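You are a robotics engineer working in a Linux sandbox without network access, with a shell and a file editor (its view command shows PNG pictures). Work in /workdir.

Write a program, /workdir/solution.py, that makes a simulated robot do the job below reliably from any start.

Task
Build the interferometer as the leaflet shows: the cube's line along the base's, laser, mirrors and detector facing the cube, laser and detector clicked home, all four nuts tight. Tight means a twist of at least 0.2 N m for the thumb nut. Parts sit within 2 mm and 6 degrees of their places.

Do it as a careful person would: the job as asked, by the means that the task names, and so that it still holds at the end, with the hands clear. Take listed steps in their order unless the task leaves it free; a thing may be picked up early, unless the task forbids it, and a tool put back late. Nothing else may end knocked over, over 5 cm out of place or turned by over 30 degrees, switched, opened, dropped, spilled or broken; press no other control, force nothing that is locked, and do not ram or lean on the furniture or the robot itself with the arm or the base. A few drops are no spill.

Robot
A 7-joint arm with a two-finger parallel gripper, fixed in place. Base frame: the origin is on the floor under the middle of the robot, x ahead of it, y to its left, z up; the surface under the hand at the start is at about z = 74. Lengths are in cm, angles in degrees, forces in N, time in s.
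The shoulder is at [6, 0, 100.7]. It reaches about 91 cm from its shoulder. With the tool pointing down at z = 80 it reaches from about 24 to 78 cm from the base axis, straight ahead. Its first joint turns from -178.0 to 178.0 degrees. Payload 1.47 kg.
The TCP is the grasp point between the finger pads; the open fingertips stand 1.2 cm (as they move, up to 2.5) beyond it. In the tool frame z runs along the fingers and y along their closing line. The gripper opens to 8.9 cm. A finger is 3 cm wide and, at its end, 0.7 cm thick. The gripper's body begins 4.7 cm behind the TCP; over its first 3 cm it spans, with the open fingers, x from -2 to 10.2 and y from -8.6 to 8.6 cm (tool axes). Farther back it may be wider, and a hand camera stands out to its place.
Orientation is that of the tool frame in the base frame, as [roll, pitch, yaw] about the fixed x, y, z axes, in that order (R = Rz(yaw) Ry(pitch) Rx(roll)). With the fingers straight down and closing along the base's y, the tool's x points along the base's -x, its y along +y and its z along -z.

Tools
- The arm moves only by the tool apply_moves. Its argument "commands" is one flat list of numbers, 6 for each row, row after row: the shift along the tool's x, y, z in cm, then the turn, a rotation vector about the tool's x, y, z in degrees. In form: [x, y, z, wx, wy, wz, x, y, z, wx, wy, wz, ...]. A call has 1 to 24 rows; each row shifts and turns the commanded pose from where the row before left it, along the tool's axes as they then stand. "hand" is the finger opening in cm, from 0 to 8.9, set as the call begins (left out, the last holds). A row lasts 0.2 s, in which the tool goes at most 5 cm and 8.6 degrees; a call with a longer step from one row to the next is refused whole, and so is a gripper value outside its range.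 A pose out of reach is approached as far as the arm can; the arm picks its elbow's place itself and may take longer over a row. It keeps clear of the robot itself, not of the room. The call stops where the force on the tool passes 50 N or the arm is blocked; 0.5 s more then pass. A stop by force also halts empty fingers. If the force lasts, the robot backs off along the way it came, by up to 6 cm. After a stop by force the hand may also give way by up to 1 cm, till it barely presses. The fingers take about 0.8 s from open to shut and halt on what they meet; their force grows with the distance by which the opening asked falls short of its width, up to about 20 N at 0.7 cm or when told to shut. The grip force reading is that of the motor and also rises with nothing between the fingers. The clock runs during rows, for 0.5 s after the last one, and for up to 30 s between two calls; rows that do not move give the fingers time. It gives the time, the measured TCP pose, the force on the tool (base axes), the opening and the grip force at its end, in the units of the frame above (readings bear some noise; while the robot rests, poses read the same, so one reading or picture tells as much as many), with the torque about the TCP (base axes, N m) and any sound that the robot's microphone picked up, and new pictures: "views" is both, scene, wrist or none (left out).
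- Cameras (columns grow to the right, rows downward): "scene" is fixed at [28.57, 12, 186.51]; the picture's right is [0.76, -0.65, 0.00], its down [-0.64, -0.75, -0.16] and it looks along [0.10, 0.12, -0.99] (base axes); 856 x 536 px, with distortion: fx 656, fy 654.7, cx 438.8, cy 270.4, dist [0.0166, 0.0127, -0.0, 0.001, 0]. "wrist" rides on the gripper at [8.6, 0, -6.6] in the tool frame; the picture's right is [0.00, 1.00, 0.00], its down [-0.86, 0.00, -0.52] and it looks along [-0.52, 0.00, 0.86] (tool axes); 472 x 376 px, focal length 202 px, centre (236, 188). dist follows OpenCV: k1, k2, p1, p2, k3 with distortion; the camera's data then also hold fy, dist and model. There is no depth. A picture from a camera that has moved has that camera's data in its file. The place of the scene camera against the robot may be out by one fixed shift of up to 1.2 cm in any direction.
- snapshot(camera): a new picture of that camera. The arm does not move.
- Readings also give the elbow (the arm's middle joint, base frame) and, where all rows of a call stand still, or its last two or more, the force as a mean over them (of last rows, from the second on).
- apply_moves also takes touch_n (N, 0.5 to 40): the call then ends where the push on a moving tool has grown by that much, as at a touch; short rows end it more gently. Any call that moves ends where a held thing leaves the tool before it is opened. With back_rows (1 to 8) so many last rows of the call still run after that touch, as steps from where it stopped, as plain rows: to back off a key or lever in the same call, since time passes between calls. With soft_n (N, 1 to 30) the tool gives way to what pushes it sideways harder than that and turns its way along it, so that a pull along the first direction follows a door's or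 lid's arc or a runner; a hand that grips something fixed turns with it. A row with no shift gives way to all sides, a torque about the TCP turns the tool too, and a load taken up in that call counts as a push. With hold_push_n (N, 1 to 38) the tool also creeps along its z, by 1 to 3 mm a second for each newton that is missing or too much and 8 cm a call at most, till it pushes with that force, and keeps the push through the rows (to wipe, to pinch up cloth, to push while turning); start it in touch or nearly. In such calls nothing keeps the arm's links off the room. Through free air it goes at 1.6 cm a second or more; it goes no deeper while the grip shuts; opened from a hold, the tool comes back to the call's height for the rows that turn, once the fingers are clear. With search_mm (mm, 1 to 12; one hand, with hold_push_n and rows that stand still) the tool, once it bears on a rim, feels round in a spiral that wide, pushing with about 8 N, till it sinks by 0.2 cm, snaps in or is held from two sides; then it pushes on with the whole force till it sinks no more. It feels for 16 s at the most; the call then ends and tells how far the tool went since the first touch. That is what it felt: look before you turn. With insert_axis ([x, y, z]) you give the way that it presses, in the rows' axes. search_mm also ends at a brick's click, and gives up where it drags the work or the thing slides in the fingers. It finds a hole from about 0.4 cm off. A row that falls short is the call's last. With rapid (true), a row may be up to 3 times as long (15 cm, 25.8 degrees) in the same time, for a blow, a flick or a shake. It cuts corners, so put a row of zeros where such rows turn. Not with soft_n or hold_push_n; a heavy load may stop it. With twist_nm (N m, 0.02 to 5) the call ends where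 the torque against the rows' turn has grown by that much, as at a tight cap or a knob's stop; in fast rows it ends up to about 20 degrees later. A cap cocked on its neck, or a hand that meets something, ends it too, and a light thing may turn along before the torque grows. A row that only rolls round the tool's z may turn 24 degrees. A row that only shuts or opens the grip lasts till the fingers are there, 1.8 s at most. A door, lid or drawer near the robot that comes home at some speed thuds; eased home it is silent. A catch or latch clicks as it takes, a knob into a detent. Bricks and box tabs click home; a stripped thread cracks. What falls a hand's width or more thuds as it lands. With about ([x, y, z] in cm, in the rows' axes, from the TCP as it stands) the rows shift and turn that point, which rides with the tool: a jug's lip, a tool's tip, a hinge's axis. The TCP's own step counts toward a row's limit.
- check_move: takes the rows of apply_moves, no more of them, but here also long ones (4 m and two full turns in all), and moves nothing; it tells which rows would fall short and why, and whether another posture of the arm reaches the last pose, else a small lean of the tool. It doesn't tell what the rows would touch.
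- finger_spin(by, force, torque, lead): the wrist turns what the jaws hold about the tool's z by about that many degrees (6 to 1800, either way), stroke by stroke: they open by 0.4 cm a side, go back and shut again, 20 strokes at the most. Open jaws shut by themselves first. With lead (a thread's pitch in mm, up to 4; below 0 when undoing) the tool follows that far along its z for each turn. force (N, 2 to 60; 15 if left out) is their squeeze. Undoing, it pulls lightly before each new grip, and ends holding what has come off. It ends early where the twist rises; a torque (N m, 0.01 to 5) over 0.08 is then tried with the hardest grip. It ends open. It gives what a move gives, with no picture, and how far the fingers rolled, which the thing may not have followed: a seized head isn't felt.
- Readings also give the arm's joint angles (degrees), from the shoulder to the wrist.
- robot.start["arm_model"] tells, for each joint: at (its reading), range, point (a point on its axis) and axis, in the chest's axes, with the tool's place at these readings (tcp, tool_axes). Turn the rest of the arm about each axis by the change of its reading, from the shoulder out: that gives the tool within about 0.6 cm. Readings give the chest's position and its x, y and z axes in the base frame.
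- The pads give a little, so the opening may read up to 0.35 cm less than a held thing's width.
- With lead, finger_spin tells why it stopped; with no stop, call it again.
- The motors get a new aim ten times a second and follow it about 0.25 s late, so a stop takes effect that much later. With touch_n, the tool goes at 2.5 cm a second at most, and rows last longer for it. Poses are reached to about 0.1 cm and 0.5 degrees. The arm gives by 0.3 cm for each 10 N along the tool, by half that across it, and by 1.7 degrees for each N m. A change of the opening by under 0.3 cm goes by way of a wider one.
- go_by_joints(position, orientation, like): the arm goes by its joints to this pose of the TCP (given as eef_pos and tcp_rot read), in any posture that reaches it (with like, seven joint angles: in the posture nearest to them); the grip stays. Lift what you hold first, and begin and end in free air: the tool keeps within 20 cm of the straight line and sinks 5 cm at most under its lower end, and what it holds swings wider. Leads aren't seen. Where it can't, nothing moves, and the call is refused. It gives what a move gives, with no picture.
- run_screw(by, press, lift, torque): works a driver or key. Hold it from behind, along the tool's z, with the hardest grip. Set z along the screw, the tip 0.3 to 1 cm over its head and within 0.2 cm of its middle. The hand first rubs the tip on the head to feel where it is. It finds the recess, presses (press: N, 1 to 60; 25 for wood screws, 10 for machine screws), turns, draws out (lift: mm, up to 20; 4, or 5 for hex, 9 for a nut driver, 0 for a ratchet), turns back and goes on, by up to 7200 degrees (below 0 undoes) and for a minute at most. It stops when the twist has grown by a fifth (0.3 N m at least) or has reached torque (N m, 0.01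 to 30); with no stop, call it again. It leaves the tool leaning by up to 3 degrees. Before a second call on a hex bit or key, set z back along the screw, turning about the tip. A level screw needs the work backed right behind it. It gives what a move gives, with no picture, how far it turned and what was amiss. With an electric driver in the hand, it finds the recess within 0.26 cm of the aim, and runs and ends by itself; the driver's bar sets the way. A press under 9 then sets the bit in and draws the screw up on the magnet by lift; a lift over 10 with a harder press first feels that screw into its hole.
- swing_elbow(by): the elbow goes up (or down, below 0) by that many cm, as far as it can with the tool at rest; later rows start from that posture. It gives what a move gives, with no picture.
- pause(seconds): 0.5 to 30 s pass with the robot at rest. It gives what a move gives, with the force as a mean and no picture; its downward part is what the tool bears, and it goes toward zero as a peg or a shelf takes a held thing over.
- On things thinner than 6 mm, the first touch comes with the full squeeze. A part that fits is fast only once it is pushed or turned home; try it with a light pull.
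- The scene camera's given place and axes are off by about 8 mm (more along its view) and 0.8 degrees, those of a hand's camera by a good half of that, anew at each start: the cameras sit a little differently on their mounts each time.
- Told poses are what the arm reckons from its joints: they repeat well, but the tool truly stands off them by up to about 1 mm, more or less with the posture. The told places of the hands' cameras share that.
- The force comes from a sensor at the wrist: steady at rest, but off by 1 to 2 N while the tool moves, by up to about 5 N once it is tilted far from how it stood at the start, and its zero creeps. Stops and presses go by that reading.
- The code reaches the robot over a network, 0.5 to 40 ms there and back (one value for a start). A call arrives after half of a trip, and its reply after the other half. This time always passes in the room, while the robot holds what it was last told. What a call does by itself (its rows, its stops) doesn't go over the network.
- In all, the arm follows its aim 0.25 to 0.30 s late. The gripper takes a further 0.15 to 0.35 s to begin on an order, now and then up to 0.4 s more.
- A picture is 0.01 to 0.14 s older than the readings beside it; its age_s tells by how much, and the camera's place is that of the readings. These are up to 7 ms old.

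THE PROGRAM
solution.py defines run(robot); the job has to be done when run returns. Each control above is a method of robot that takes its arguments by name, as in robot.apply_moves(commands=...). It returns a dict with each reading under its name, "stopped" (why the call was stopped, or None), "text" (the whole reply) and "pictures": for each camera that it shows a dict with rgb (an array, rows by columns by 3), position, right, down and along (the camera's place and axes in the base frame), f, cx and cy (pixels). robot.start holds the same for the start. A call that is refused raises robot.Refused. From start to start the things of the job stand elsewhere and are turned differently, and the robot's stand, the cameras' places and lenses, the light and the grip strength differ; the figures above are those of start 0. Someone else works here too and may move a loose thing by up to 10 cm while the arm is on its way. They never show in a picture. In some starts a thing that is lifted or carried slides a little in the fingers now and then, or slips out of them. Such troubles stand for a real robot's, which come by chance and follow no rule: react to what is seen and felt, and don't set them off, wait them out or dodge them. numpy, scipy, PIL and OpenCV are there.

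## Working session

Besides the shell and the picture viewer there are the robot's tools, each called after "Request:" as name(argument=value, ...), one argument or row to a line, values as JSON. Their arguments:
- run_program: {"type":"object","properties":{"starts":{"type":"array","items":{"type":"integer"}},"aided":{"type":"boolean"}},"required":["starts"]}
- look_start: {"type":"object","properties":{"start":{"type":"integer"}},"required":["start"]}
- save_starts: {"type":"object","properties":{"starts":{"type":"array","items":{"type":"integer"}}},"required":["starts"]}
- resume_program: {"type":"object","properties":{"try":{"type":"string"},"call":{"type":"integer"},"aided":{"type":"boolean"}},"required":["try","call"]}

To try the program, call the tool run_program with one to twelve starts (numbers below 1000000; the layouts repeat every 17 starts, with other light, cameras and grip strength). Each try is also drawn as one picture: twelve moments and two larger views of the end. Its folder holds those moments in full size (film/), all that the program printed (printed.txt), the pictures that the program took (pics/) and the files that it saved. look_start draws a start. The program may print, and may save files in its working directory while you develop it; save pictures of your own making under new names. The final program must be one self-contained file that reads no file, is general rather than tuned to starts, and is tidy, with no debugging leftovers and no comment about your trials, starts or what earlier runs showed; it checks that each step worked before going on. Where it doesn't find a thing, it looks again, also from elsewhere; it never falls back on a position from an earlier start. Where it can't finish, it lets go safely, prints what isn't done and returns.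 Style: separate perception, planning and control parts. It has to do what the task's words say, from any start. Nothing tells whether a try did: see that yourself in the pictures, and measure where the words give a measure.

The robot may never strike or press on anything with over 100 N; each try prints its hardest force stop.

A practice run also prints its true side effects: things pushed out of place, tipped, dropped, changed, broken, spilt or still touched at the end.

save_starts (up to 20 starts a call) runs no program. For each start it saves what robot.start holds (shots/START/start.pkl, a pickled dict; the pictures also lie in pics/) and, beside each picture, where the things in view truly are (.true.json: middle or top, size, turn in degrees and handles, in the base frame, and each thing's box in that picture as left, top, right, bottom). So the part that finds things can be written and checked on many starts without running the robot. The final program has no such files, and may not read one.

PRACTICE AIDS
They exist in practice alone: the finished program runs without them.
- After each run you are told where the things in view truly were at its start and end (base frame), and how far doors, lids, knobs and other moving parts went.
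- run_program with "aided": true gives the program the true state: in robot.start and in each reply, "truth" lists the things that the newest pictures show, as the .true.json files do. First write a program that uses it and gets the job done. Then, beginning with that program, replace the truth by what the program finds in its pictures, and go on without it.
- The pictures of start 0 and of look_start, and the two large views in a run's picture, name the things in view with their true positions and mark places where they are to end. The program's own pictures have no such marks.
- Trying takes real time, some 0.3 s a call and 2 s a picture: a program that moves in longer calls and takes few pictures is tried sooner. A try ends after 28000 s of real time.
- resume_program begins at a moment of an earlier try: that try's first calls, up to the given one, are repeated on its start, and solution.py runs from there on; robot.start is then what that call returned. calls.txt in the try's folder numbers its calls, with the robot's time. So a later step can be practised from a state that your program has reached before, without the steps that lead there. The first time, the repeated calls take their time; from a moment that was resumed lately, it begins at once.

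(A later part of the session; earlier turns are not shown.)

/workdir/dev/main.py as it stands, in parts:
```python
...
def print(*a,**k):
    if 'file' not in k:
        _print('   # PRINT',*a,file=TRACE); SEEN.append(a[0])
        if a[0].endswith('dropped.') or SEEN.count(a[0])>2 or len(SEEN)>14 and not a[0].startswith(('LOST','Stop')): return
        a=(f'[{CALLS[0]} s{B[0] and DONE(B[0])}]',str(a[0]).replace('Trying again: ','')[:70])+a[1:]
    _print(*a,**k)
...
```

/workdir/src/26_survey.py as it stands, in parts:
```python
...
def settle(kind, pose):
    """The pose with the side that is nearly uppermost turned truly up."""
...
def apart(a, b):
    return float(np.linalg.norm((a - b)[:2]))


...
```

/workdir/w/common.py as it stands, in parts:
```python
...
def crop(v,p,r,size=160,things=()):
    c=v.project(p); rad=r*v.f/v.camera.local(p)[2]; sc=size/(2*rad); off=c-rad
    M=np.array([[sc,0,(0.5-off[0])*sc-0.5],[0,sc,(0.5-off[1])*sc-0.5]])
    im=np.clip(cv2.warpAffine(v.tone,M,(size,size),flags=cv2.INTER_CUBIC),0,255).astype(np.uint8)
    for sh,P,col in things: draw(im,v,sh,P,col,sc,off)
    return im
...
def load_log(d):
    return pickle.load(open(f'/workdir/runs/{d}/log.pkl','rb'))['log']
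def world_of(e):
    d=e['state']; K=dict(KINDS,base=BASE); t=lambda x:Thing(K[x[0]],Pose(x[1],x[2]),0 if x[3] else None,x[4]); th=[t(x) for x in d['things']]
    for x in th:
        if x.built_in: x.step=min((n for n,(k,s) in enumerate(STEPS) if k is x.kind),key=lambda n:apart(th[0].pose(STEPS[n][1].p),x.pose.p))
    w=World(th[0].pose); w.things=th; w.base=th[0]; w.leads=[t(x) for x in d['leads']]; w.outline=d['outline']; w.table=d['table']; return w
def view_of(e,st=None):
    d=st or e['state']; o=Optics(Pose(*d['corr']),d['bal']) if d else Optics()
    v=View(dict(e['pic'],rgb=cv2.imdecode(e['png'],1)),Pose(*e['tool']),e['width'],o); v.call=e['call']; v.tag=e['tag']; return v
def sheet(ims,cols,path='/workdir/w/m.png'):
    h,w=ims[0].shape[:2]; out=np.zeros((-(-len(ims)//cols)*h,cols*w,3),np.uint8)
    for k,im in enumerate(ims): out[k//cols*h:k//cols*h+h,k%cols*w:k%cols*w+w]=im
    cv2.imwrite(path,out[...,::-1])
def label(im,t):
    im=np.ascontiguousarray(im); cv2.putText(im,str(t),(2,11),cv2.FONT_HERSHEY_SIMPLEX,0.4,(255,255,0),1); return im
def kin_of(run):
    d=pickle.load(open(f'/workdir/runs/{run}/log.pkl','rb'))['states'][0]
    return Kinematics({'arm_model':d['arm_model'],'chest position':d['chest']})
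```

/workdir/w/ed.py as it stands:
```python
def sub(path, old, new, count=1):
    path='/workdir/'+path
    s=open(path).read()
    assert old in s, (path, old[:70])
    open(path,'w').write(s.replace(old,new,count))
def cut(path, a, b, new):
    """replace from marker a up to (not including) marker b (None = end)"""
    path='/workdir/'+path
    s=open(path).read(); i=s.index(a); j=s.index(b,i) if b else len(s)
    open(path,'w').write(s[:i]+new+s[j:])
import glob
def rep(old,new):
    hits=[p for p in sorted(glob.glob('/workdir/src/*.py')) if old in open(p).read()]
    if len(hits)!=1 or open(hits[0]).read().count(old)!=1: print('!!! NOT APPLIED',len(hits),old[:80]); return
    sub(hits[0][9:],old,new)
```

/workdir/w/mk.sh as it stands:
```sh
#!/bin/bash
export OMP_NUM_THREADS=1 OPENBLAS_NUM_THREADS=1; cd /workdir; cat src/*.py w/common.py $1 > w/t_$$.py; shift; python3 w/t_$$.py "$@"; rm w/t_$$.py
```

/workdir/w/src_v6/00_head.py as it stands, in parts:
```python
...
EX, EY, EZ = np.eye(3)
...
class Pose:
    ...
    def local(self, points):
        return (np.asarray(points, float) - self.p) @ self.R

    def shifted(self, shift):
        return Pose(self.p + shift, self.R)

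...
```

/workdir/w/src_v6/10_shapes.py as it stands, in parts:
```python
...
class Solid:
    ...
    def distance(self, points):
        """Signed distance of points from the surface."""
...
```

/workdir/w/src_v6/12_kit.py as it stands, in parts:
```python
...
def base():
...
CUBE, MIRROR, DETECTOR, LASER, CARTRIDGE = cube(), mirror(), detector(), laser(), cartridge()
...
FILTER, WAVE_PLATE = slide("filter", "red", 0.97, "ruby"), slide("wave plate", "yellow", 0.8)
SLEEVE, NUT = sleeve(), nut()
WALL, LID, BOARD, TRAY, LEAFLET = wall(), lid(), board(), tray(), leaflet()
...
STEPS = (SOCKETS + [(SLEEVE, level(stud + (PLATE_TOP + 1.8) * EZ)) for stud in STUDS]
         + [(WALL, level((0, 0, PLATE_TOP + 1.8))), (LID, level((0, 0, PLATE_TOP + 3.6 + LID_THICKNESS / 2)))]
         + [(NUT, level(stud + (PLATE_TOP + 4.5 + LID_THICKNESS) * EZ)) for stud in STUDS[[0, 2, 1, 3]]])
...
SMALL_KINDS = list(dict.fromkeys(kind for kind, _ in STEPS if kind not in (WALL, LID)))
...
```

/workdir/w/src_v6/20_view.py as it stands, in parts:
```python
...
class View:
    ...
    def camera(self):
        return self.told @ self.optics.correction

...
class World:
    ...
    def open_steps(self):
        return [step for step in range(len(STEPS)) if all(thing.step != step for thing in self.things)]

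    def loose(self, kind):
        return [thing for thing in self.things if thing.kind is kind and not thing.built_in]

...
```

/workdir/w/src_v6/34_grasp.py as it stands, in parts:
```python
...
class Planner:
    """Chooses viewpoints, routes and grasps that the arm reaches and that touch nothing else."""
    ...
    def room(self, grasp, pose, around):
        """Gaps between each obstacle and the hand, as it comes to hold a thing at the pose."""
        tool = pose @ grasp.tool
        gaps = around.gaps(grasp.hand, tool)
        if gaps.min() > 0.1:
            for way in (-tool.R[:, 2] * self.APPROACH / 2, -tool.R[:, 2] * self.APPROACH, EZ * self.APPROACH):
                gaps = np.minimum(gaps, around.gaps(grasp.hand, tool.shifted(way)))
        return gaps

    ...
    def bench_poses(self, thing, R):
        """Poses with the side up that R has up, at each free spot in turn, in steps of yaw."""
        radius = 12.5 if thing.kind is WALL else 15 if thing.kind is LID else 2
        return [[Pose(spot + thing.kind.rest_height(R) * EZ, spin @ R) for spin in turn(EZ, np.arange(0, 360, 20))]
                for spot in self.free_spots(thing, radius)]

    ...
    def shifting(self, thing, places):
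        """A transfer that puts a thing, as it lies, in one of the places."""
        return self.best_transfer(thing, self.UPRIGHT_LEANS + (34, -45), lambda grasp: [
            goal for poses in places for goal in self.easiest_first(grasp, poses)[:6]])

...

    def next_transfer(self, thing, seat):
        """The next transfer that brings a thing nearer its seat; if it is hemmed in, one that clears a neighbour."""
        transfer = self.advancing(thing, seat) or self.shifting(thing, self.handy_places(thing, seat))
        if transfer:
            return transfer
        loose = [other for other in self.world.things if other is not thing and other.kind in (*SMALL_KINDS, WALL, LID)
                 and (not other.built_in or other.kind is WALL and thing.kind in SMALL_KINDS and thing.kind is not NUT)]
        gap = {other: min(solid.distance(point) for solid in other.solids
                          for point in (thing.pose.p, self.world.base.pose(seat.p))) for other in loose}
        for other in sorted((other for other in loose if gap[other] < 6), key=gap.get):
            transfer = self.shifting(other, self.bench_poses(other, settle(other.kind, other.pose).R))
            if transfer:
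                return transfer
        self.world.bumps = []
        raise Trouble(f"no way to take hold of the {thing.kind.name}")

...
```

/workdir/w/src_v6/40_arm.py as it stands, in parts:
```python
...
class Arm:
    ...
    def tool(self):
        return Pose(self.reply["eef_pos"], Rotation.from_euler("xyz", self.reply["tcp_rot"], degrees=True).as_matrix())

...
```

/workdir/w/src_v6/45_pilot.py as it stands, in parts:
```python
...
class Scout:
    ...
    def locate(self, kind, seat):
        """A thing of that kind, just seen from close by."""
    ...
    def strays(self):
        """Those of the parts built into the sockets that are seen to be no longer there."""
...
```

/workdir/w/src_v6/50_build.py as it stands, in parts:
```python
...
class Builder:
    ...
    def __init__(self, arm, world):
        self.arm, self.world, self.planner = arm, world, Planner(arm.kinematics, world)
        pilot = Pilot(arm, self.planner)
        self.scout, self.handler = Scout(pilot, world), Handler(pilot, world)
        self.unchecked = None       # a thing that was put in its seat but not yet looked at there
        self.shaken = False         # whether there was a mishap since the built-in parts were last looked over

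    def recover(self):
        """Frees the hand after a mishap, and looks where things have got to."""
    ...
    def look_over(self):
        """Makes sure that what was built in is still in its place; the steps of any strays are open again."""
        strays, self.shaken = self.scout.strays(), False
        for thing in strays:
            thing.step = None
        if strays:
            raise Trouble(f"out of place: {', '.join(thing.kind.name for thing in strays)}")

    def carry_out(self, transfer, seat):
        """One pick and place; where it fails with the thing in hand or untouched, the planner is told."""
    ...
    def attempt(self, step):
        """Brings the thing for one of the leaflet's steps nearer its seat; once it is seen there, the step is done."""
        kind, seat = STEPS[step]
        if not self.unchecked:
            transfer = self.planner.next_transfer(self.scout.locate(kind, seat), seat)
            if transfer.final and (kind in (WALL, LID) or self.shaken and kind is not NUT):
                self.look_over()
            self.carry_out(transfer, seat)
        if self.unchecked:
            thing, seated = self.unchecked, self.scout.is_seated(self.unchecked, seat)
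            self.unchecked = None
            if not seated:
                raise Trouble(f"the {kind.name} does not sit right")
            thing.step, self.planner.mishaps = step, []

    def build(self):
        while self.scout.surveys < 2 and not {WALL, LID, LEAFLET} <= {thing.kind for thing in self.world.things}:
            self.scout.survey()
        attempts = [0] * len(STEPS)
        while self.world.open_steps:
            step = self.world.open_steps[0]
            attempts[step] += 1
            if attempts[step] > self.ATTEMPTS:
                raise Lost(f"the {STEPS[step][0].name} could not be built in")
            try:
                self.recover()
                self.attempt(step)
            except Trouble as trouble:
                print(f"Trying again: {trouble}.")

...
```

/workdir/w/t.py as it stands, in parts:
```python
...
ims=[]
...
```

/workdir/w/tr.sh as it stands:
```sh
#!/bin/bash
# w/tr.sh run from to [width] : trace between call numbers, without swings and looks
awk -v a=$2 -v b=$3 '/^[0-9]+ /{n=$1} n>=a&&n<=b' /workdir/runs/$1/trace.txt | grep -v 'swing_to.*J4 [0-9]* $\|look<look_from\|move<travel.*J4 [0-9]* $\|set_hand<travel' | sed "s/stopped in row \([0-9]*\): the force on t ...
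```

View /workdir/w/m.png

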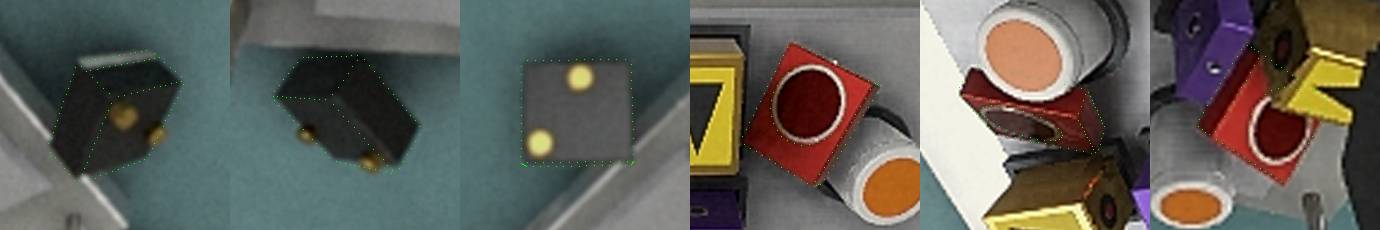

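```bash
cd /workdir && PYTHONPATH=w python3 - <<'E'
from ed import *
rep('''        loose = [other for other in self.world.things if other is not thing and other.kind in (*SMALL_KINDS, WALL, LID)
                 and (not other.built_in or other.kind is WALL and thing.kind in SMALL_KINDS and thing.kind is not NUT)]
        gap = {other: min(solid.distance(point) for solid in other.solids
                          for point in (thing.pose.p, self.world.base.pose(seat.p))) for other in loose}
        for other in sorted((other for other in loose if gap[other] < 6), key=gap.get):
            transfer = self.shifting(other, self.bench_poses(other, settle(other.kind, other.pose).R))
''','''        for other in self.neighbours(thing, seat):
            transfer = self.shifting(other, self.bench_poses(other, settle(other.kind, other.pose).R))
''')
rep('''    def next_transfer(self, thing, seat):
''','''    def neighbours(self, thing, seat):
        """What may be taken away to get at a thing or its seat: loose things first, then those that sit unfastened."""
        def gap(other):
            points = [thing.pose.p] + ([] if other.built_in and other.kind is not WALL else [self.world.base.pose(seat.p)])
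            return min(solid.distance(point) for solid in other.solids for point in points)

        others = sorted((other for other in self.world.things if other is not thing and other.kind in (*SMALL_KINDS, WALL, LID)), key=gap)
        near = [other for other in others if not other.built_in and gap(other) < 6]
        if thing.kind in SMALL_KINDS and thing.kind is not NUT:
            near += [other for other in others if other.built_in and other.kind is WALL and gap(other) < 6]
            near += [other for other in others if other.built_in and other.kind in SMALL_KINDS
                     and other.kind not in (LASER, DETECTOR, NUT) and gap(other) < 3]
        return near

    def next_transfer(self, thing, seat):
''')
rep('''        self.shaken = False         # whether there was a mishap since the built-in parts were last looked over
''','''        self.shaken = False         # whether there was a mishap since the built-in parts were last looked over
        self.hemmed = None          # the step for whose thing a neighbour has been taken away
''')
rep('''            transfer = self.planner.next_transfer(self.scout.locate(kind, seat), seat)
''','''            thing = self.scout.locate(kind, seat)
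            transfer = self.planner.next_transfer(thing, seat)
''')
rep('''            self.carry_out(transfer, seat)
        if self.unchecked:
''','''            if transfer.thing is not thing:
                self.hemmed = step
            self.carry_out(transfer, seat)
            if transfer.thing is thing:
                self.hemmed = None
        if self.unchecked:
''')
rep('''        strays, self.shaken = self.scout.strays(), False
        for thing in strays:
            thing.step = None
''','''        strays, self.shaken = self.scout.strays(), False
        for thing in strays:
            thing.step = self.hemmed = None
''')
rep('''            step = self.world.open_steps[0]
''','''            step = self.hemmed if self.hemmed in self.world.open_steps else self.world.open_steps[0]
''')
E
cat > w/a3.py <<'E'
run='023_start215'; L=[e for e in load_log(run) if e['call']>600]; W=world_of([e for e in L if e['tag'].endswith('inspect')][0]); p=np.array((51.3,39.8,76.8))
print([(t.kind.name,W.base.pose.local(t.pose.p).round(1).tolist()) for t in W.things if not t.built_in and t.kind in SMALL_KINDS and apart(t.pose.p,W.base.pose.p)<14])
th=min(W.loose(FILTER),key=lambda t:apart(t.pose.p,p)); P=Planner(kin_of(run),W)
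for k in range(3):
    t0=time.time(); t=P.next_transfer(th,STEPS[8][1]); print('  plan',t.thing.kind.name,t.final,round(t.origin.tilt),round(t.goal.tilt),round(time.time()-t0)); t.thing.pose=t.goal; t.thing.step=None
E
w/mk.sh w/a3.py; w/tr.sh 023_start218 1165 1235 200 | grep -v "^[0-9]* [0-9]* \(look\|carry\|glide<back\|glide<move<back\)" | head -50
```

```text
[('filter', [-6.9, 2.9, 1.0])]
  plan cartridge False 0 0 10
  plan filter False 89 90 7
  plan filter False 90 0 0
   # match nut [13.44  0.49 -1.31] t180 q0.85 e0.73 w6.69 [] False
   # plan nut False lean 69 t180 w2.5/3.5 m-1.96 [-1.08 -1.08 -2.01]
   # last look [-0.02  0.03  0.  ] 1.5 q0.93 e0.79
1180 3092 glide<pick<carry_out {'touch_n': 5} 8 [50.88,22.88,76.43] e [0.01,0.01,0.05] [0.1,0,0] F [1.1,-2.6,0.3] [0.13,0.04,-0.14] w 3.53 J4 72 
1181 3093 set_hand<pick<carry_out {'hand': 0.0} 1 [50.88,22.86,76.43] e [0.01,-0.01,0.05] [0.1,0,0] F [1.33,-2.49,0.37] [0.14,0.06,-0.11] w 2.39 J4 72 
   # closed 2.39 2.5 25.3 [1.3,-2.4,0.4]
   # hand ['[-0.    0.04  0.02] [ 0.02 -1.3   0.06] 0.63','[ 0.4   0.02 -0.35] [ 0.03 -6.35  0.59] 0.50']
1183 3096 glide<move<lift {'touch_n': 7} 5 [50.89,22.84,78.51] e [0.02,-0.03,-0.37] [0.1,-0.2,0.1] F [2.1,-4.2,-2.3] [0.08,0.06,-0.1] w 2.39 J4 73 TOUCH5
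   # PRINT Trying again: a move ended early: TOUCH5
1184 3097 set_hand<set_aside<recover {'hand': 0.0} 1 [50.88,22.86,78.5] e [0.01,-0.01,-0.01] [0.1,-0.1,0.1] F [2.24,-3.92,-1.93] [0.07,0.06,-0.09] w 2.39 J4 73 
1185 3099 glide<set_aside<recover {'touch_n': 7} 17 [50.88,22.87,78.51] e [0.0,0.01,-4.83] [-0.2,-0.1,0.2] F [1.9,-2.7,-2.2] [0.02,0.01,-0.1] w 2.39 J4 74 TOUCH3
1186 3104 glide<set_aside<recover {'touch_n': 3} 24 [50.8,22.95,76.42] e [-0.08,0.08,0.23] [-0.2,0.3,-0.3] F [1.3,-2.6,0.9] [0.1,0.02,-0.1] w 2.39 J4 72 TOUCH24
1187 3106 set_hand<let_go<set_aside {'hand': 3.2} 1 [50.8,22.95,76.42] e [-0.08,0.08,0] [-0.2,0.3,-0.3] F [1.48,-2.44,0.57] [0.09,0.05,-0.07] w 3.24 J4 72 
   # PRINT Trying again: the nut could not be lifted.
   # ==== step 19 nut t 3108 real 5198
   # match nut [13.33  0.53 -1.35] t180 q0.84 e0.74 w6.72 [] False
   # plan nut False lean 69 t180 w2.5/3.5 m-2.14 [-1.08 -1.08 -2.14]
   # last look [-0.04  0.07 -0.  ] 3.9 q0.99 e0.75
1208 3151 glide<pick<carry_out {'touch_n': 5} 8 [50.69,22.77,76.46] e [0.05,-0.02,-0.01] [-0.2,0.2,0.1] F [1.4,-2.9,0.4] [0.13,0.06,-0.07] w 3.53 J4 84 
1209 3152 set_hand<pick<carry_out {'hand': 0.0} 1 [50.7,22.77,76.46] e [0.06,-0.02,-0.01] [-0.1,0.2,0.1] F [1.54,-2.93,0.49] [0.12,0.07,-0.05] w 2.48 J4 84 
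   # closed 2.48 2.5 24.4 [1.5,-3.0,0.5]
   # hand ['[0.06 0.02 0.04] [ 0.01 -1.49  0.04] 0.67','[ 0.41 -0.01 -0.28] [-0.87 -4.14 -0.01] 0.48']
1211 3155 glide<move<lift {'touch_n': 7} 5 [50.66,22.68,78.47] e [0.02,-0.11,-0.5] [-0.1,0.1,-0.1] F [1.8,-3.5,-2.4] [0.09,-0.01,-0.02] w 2.48 J4 86 TOUCH5
   # PRINT Trying again: a move ended early: TOUCH5
1212 3156 set_hand<set_aside<recover {'hand': 0.0} 1 [50.67,22.79,78.43] e [0.03,0,-0.04] [-0.1,0.1,0] F [1.96,-3.74,-1.63] [0.11,0.03,-0.01] w 2.48 J4 86 
1213 3158 glide<set_aside<recover {'touch_n': 7} 17 [50.7,22.78,78.46] e [0.03,-0.01,-5.01] [-0.1,-0.3,0] F [2.0,-3.7,-1.9] [0.1,0.02,-0.03] w 2.48 J4 86 TOUCH3
1214 3163 glide<set_aside<recover {'touch_n': 3} 24 [50.68,22.74,76.45] e [-0.01,-0.04,0.31] [-0.1,0,0.1] F [1.5,-2.7,1.0] [0.11,0.07,-0.05] w 2.48 J4 85 TOUCH24
1215 3164 set_hand<let_go<set_aside {'hand': 3.2} 1 [50.67,22.74,76.45] e [-0.02,-0.04,0] [-0.1,0,0.1] F [1.47,-2.89,0.63] [0.13,0.05,-0.08] w 3.2 J4 85 
   # PRINT Trying again: the nut could not be lifted.
   # ==== step 19 nut t 3167 real 5246
   # match nut [13.38  0.55 -1.34] t180 q0.83 e0.74 w6.69 [] False
   # plan nut False lean 69 t180 w2.5/3.5 m-2.14 [-0.76 -1.32 -2.14]
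   # last look [-0.03  0.08 -0.  ] 3.9 q0.95 e0.76
```

```bash
cd /workdir && PYTHONPATH=w python3 - <<'E'
from ed import *
rep('''            for way in (-tool.R[:, 2] * self.APPROACH / 2, -tool.R[:, 2] * self.APPROACH, EZ * self.APPROACH):
                gaps = np.minimum(gaps, around.gaps(grasp.hand, tool.shifted(way)))
''','''            for way, share in itertools.product((-tool.R[:, 2], EZ), (0.5, 1)):
                gaps = np.minimum(gaps, around.gaps(grasp.hand, tool.shifted(way * share * self.APPROACH)))
''')
E
w/tr.sh 023_start213 300 345 200 | grep -v "^[0-9]* [0-9]* \(look\|glide<back\|glide<move<back\)" | head -50
```

```text
   # base [0.03 0.03 0.  ] 0.04 e0.75
   # seated? laser [-0.02  0.03 -0.  ] t1.7 proud -0.00 q0.99 ['0.70','0.70','0.51','0.33']
   # ==== step 5 lens t 502 real 456
   # match lens [-21.3   -3.63  -1.41] t90 q0.89 e0.79 w8.18 [] False
   # plan lens False lean 0 t90 w2.4/3.4 m1.15 [2.26 0.   0.  ]
   # last look [ 0.03 -0.01 -0.  ] 0.5 q0.91 e0.75
312 531 glide<pick<carry_out {'touch_n': 5} 8 [32.94,34.8,76.63] e [0,0,0.01] [0.1,-0.2,0.2] F [0.1,0,0.5] [0.0,0.01,0.01] w 3.4 J4 135 
313 532 set_hand<pick<carry_out {'hand': 0.0} 1 [32.94,34.8,76.63] e [0,0,0.01] [0.1,-0.1,-0.1] F [0.21,-0.09,0.37] [0.03,0.02,0.01] w 2.4 J4 135 
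   # closed 2.4 2.4 25.1 [0.1,-0.1,0.6]
   # hand ['[-0.11  0.02  0.15] [ 0.02 -0.96  0.02] 0.74','[-0.11 -0.02  0.14] [-0.13 -1.12 -0.51] 0.68']
315 534 glide<move<lift {'touch_n': 7} 5 [32.98,34.77,79.12] e [0.04,-0.03,0] [0.1,-0.1,-0.1] F [0.4,0.2,0.5] [-0.03,0.06,0.01] w 2.4 J4 135 
317 539 carry_along<along<travel  17 [20.22,58.79,81.88] e [-12.76,24.02,-0.08] [-0.2,0.3,-119.8] F [0.3,0.3,0.6] [-0.04,0.03,0.01] w 2.4 J4 93 
   # carried [-19.54   2.33  24.1    0.07 -18.09   1.2   11.09] [0.09 0.34]
320 545 glide<move<travel {'touch_n': 10} 3 [20.17,58.91,80.21] e [-0.02,0.08,0.59] [0,-0.1,-0.1] F [0.3,-0.2,1.0] [0.0,0.03,0.01] w 2.4 J4 93 TOUCH3
   # PRINT Trying again: a move ended early: TOUCH3
321 548 set_hand<set_aside<recover {'hand': 0.0} 1 [20.17,58.92,80.21] e [-0.02,0.09,0] [0,-0.1,-0.1] F [0.15,-0.01,0.6] [0.0,0.05,0.01] w 2.4 J4 93 
322 553 glide<set_aside<recover {'touch_n': 7} 12 [20.2,58.81,83.53] e [0.03,-0.11,-0.09] [0.0,0,0] F [0.1,-0.1,0.1] [0.01,0.02,0.01] w 2.4 J4 92 
323 586 carry_along<along<travel  12 [19.18,59.83,81.92] e [-0.99,0.91,-1.7] [0.0,0.3,80.0] F [0.3,0,0.2] [0.0,0.05,0.02] w 2.4 J4 91 
   # carried [  8.27   0.23 -10.4    0.38   7.91  -0.11  -4.9 ] [0.09 0.23]
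326 639 glide<put_down<set_aside {'touch_n': 3} 5 [19.14,59.98,80.05] e [0.01,0.09,2.33] [0.2,0.2,0] F [0.6,-0.3,2.8] [-0.09,-0.03,0.02] w 2.4 J4 91 TOUCH2
   # put down [0.01 0.1  3.43] [0.6,-0.3,2.8] True
   # PRINT Trying again: something is in the way where the lens was to be set down.
327 656 set_hand<set_aside<recover {'hand': 0.0} 1 [19.13,59.98,80.06] e [0.0,0.09,0.01] [0.2,0.3,-0.1] F [0.33,0.58,3.15] [0.01,0,0.03] w 2.4 J4 91 
328 659 glide<set_aside<recover {'touch_n': 7} 12 [19.15,59.85,83.51] e [0.02,-0.13,-0.12] [0,-0.1,0.1] F [0.2,0.1,0] [-0.02,0.02,0.02] w 2.4 J4 90 
329 661 carry_along<along<travel  9 [1.13,52.38,81.88] e [-18.0,-7.6,-1.75] [0,-0.8,-19.5] F [0.2,0,0.5] [0.0,0.02,0.03] w 2.4 J4 114 
   # carried [ 2.97  0.18 -3.3  -0.28  1.91  0.6  -1.  ] [0.11 0.62]
331 665 glide<put_down<set_aside {'touch_n': 3} 5 [1.06,52.39,77.66] e [-0.04,-0.07,-0.06] [0.2,-0.5,0.4] F [0.3,0,0.1] [0.0,0.04,0.03] w 2.4 J4 115 
332 668 glide<put_down<set_aside {'touch_n': 3} 21 [1.11,52.4,76.62] e [0.01,-0.06,1.0] [0.2,-0.5,0.4] F [0.2,0.3,0.7] [-0.04,0.01,0.02] w 2.4 J4 115 TOUCH12
   # put down [ 0.01 -0.08 -0.  ] [0.2,0.3,0.7] True
333 670 set_hand<let_go<put_down {'hand': 3.0999999999999996} 1 [1.12,52.4,76.62] e [0.02,-0.06,0] [0.2,-0.5,0.2] F [0.18,-0.03,0.32] [0.02,0.01,0.02] w 3.12 J4 115 
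```

```bash
cd /workdir && cat > w/a3.py <<'E'
L=load_log('023_start213'); pt=np.array([19.5,59.5,76.]); ims=[]
for c in (310,345):
    W=world_of([e for e in L if e['call']>=c][0]); print(c,[(t.kind.name,t.pose.p.round(1).tolist(),round(t.pose.yaw)) for t in W.things if t.kind not in SMALL_KINDS or apart(t.pose.p,pt)<14])
for e in L:
    if e['state'] and e['call']<380 and 'survey' in e['tag']:
        v=view_of(e)
        if np.linalg.norm((v.camera.p-pt)[:2])<20: W=world_of(e); ims.append(label(crop(v,pt,20,300),v.call))
sheet(ims[:8],4)
E
w/mk.sh w/a3.py
```

```text
310 [('base', [50.6, 22.3, 75.8], -45), ('tray', [60.5, -4.6, 74.2], 135), ('leaflet', [63.3, 41.4, 74.0], -45), ('board', [21.9, 34.6, 74.4], 135), ('wall', [38.0, 50.7, 75.8], 140), ('lid', [78.9, 8.2, 74.2], -47), ('wave plate', [10.1, 53.9, 75.2], 76)]
345 [('base', [50.6, 22.3, 75.8], -45), ('tray', [60.5, -4.6, 74.2], 135), ('leaflet', [63.3, 41.4, 74.0], -45), ('board', [21.9, 34.6, 74.4], 135), ('wall', [38.0, 50.7, 75.8], 140), ('lid', [78.9, 8.2, 74.2], -47), ('wave plate', [10.1, 53.9, 75.2], 76)]
```

View /workdir/w/m.png

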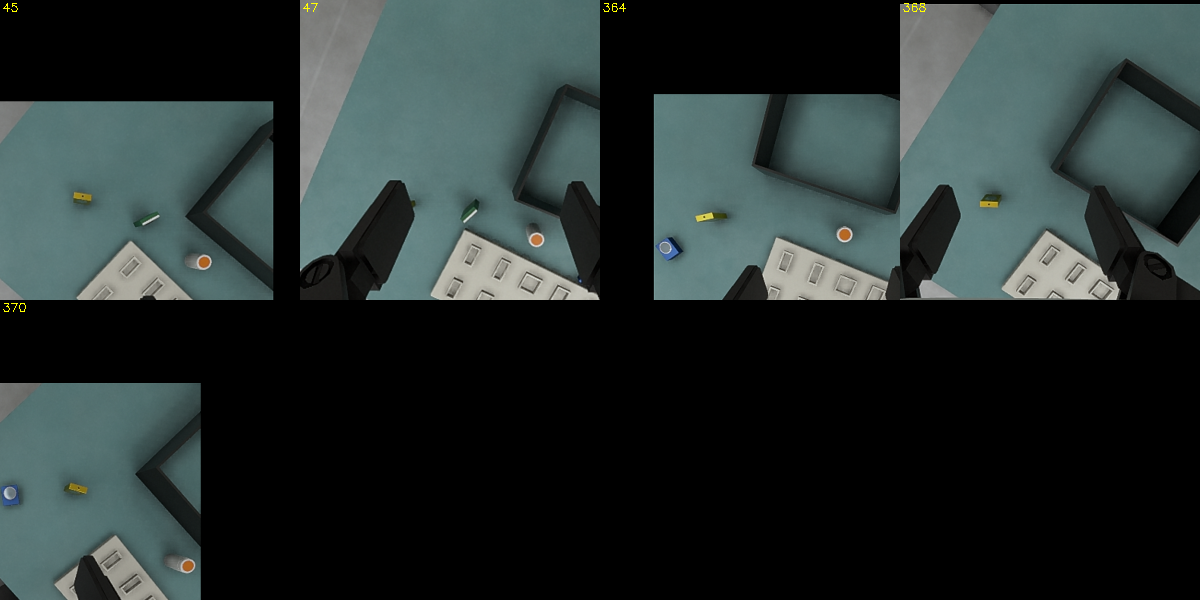

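```bash
cd /workdir && cat > w/final.py <<'E'
# python3 w/final.py OUT : the source without debug lines; reports unused names and long lines
import ast,glob,sys,re,collections
text=''.join(open(f).read() for f in sorted(glob.glob('/workdir/src/*.py')))
drop=set()
for n in ast.walk(ast.parse(text)):
    if isinstance(n,ast.Expr) and isinstance(n.value,ast.Call) and getattr(n.value.func,'id','')=='debug': drop|=set(range(n.lineno,n.end_lineno+1))
text=''.join(l for k,l in enumerate(text.splitlines(True),1) if k not in drop)
assert 'debug' not in text
tree=ast.parse(text); open(sys.argv[1],'w').write(text)
uses=collections.Counter()
for n in ast.walk(tree):
    if isinstance(n,ast.Name) and isinstance(n.ctx,ast.Load): uses[n.id]+=1
    if isinstance(n,ast.Attribute) and isinstance(n.ctx,ast.Load): uses[n.attr]+=1
for n in ast.walk(tree):
    names=[n.name] if isinstance(n,(ast.FunctionDef,ast.ClassDef)) else [a.asname or a.name for a in n.names] if isinstance(n,(ast.Import,ast.ImportFrom)) else [n.attr] if isinstance(n,ast.Attribute) and isinstance(n.ctx,ast.Store) else [n.id] if isinstance(n,ast.Name) and isinstance(n.ctx,ast.Store) else []
    for x in names:
        if not uses[x] and not x.startswith('_') and x!='run': print('unused',x,n.lineno)
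    if isinstance(n,ast.FunctionDef):
        loads={m.id for m in ast.walk(n) if isinstance(m,ast.Name) and isinstance(m.ctx,ast.Load)}
        stores={m.id for m in ast.walk(n) if isinstance(m,ast.Name) and isinstance(m.ctx,ast.Store)}|{a.arg for a in n.args.args}
        for x in stores-loads-{'_','self'}: print('unused local',x,'in',n.name,n.lineno)
import builtins
defined=set(dir(builtins))|{n.id for n in ast.walk(tree) if isinstance(n,ast.Name) and isinstance(n.ctx,ast.Store)}|{n.name for n in ast.walk(tree) if isinstance(n,(ast.FunctionDef,ast.ClassDef,ast.ExceptHandler))}|{a.arg for a in ast.walk(tree) if isinstance(a,ast.arg)}|{a.asname or a.name for n in ast.walk(tree) if isinstance(n,(ast.Import,ast.ImportFrom)) for a in n.names}
print('undefined',{n.id for n in ast.walk(tree) if isinstance(n,ast.Name)}-defined)
L=text.splitlines(); print(len(L),'lines; over 125:',[k for k,l in enumerate(L,1) if len(l)>125],'max',max(map(len,L)))
E
python3 w/final.py w/final_candidate.py
```

```text
undefined set()
2561 lines; over 125: [145, 155, 462, 1209, 1627, 1628, 1662, 1709, 1850] max 138
```

```bash
cd /workdir && awk 'length>120{print FILENAME":"FNR": "length}' w/final_candidate.py | wc -l; awk 'length>124{print FNR": "$0}' w/final_candidate.py; sed -n 1,60p src/00_head.py
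```

```text
38
145:     "glass": (0.045, [(26, 46, 48), (42, 69, 72), (75, 98, 100)], [(66, 80, 81), (96, 113, 117), (176, 205, 214), (220, 242, 250)]),
155: BOUNCES = [(0.6, (1, 1, 1)), (0.12, (1.45, 1.3, 1.22)), (0.12, (2, 1.6, 1.4)), (0.1, (1.18, 0.98, 0.99)), (0.06, (1.42, 0.9, 1))]
462:     shape.solids = [block((-21, 0, 0), (21, 16, 0.2), "paper"), Solid(Pose(up @ (0, 15, -8), up), np.array([21, 15, 8]), "paper")]
703:         """Where to look for a thing of that kind: at sure things, on the base or else near the goal first, then at leads."""
1209:         slants = [unit(up) for up in np.mgrid[-2:3, -2:3, -2:3].reshape(3, -1).T if np.count_nonzero(up) > 1 and np.abs(up).max() == 2]
1613:             lifts = [lift for lift in (-0.2, 0.02, 0.17, 0.3, 0.42, 0.55, 0.85, 1.15, 1.45, 1.8, 2.2) if least < lift < most]
1627:                         merit = (2 * math.sqrt(min(mask.sum() * 0.02, 3.0) / 3.0) - off_centre * (2.5 if handle.round else 1.2)
1628:                                  - (0.2 if lean else 0.7) * abs((tip - handle.pose.p) @ side) - 0.4 * abs(bite - thing.kind.bite)
1662:                 and self.origin.gap(self.goal)[1] < 8 and (self.thing.kind is NUT or self.origin.p[2] < self.goal.p[2] + 0.35))
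1709:             if self.room(grasp, goal, around).min() > 0.15 and self.reaches(goal @ grasp.tool, around, self.APPROACH / 2, rise):
1850:         others = sorted((other for other in self.world.things if other is not thing and other.kind in (*SMALL_KINDS, WALL, LID)), key=gap)
1886:                     hidden = np.mean([any(solid.entry(eye, unit(point + z * EZ - eye)[None])[0] < np.linalg.norm(point - eye)
1893:                 -min(np.linalg.norm(option[1] - other[1]) for other in chosen) if chosen else abs(option[2] - first) / 300)))
"""Builds the table-top interferometer as its leaflet shows.

Lengths are in cm, angles in degrees, forces in N. The file has five parts: geometry, the shapes of
the kit, perception (wrist camera), planning (kinematics, clearances, grasps) and control (arm
motions and the assembly steps).
"""
import itertools
import math
import re
from dataclasses import dataclass, field, replace
from functools import cache, cached_property

import cv2
import numpy as np
from scipy.optimize import least_squares
from scipy.spatial.transform import Rotation


# ======================================================================================
# Geometry
# ======================================================================================

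EX, EY, EZ = np.eye(3)


class Trouble(Exception):
    """A step did not work out; the caller may look again and retry."""


class Refusal(Trouble):
    """The robot did not carry out a call."""


class Lost(Exception):
    """The job cannot be finished."""


def unit(v):
    v = np.asarray(v, float)
    return v / np.maximum(np.linalg.norm(v, axis=-1, keepdims=True), 1e-12)


def turn(axis, degrees):
    """Rotation matrix, or a stack of them for an array of angles."""
    return Rotation.from_rotvec(np.multiply.outer(np.radians(degrees), unit(axis))).as_matrix()


def angle_between(a, b):
    return math.degrees(math.acos(np.clip(unit(a) @ unit(b), -1, 1)))


def bearing(v):
    return math.degrees(math.atan2(v[1], v[0]))


def wrap(degrees, period=360):
    return (degrees + period / 2) % period - period / 2


def swing(a, b):
```

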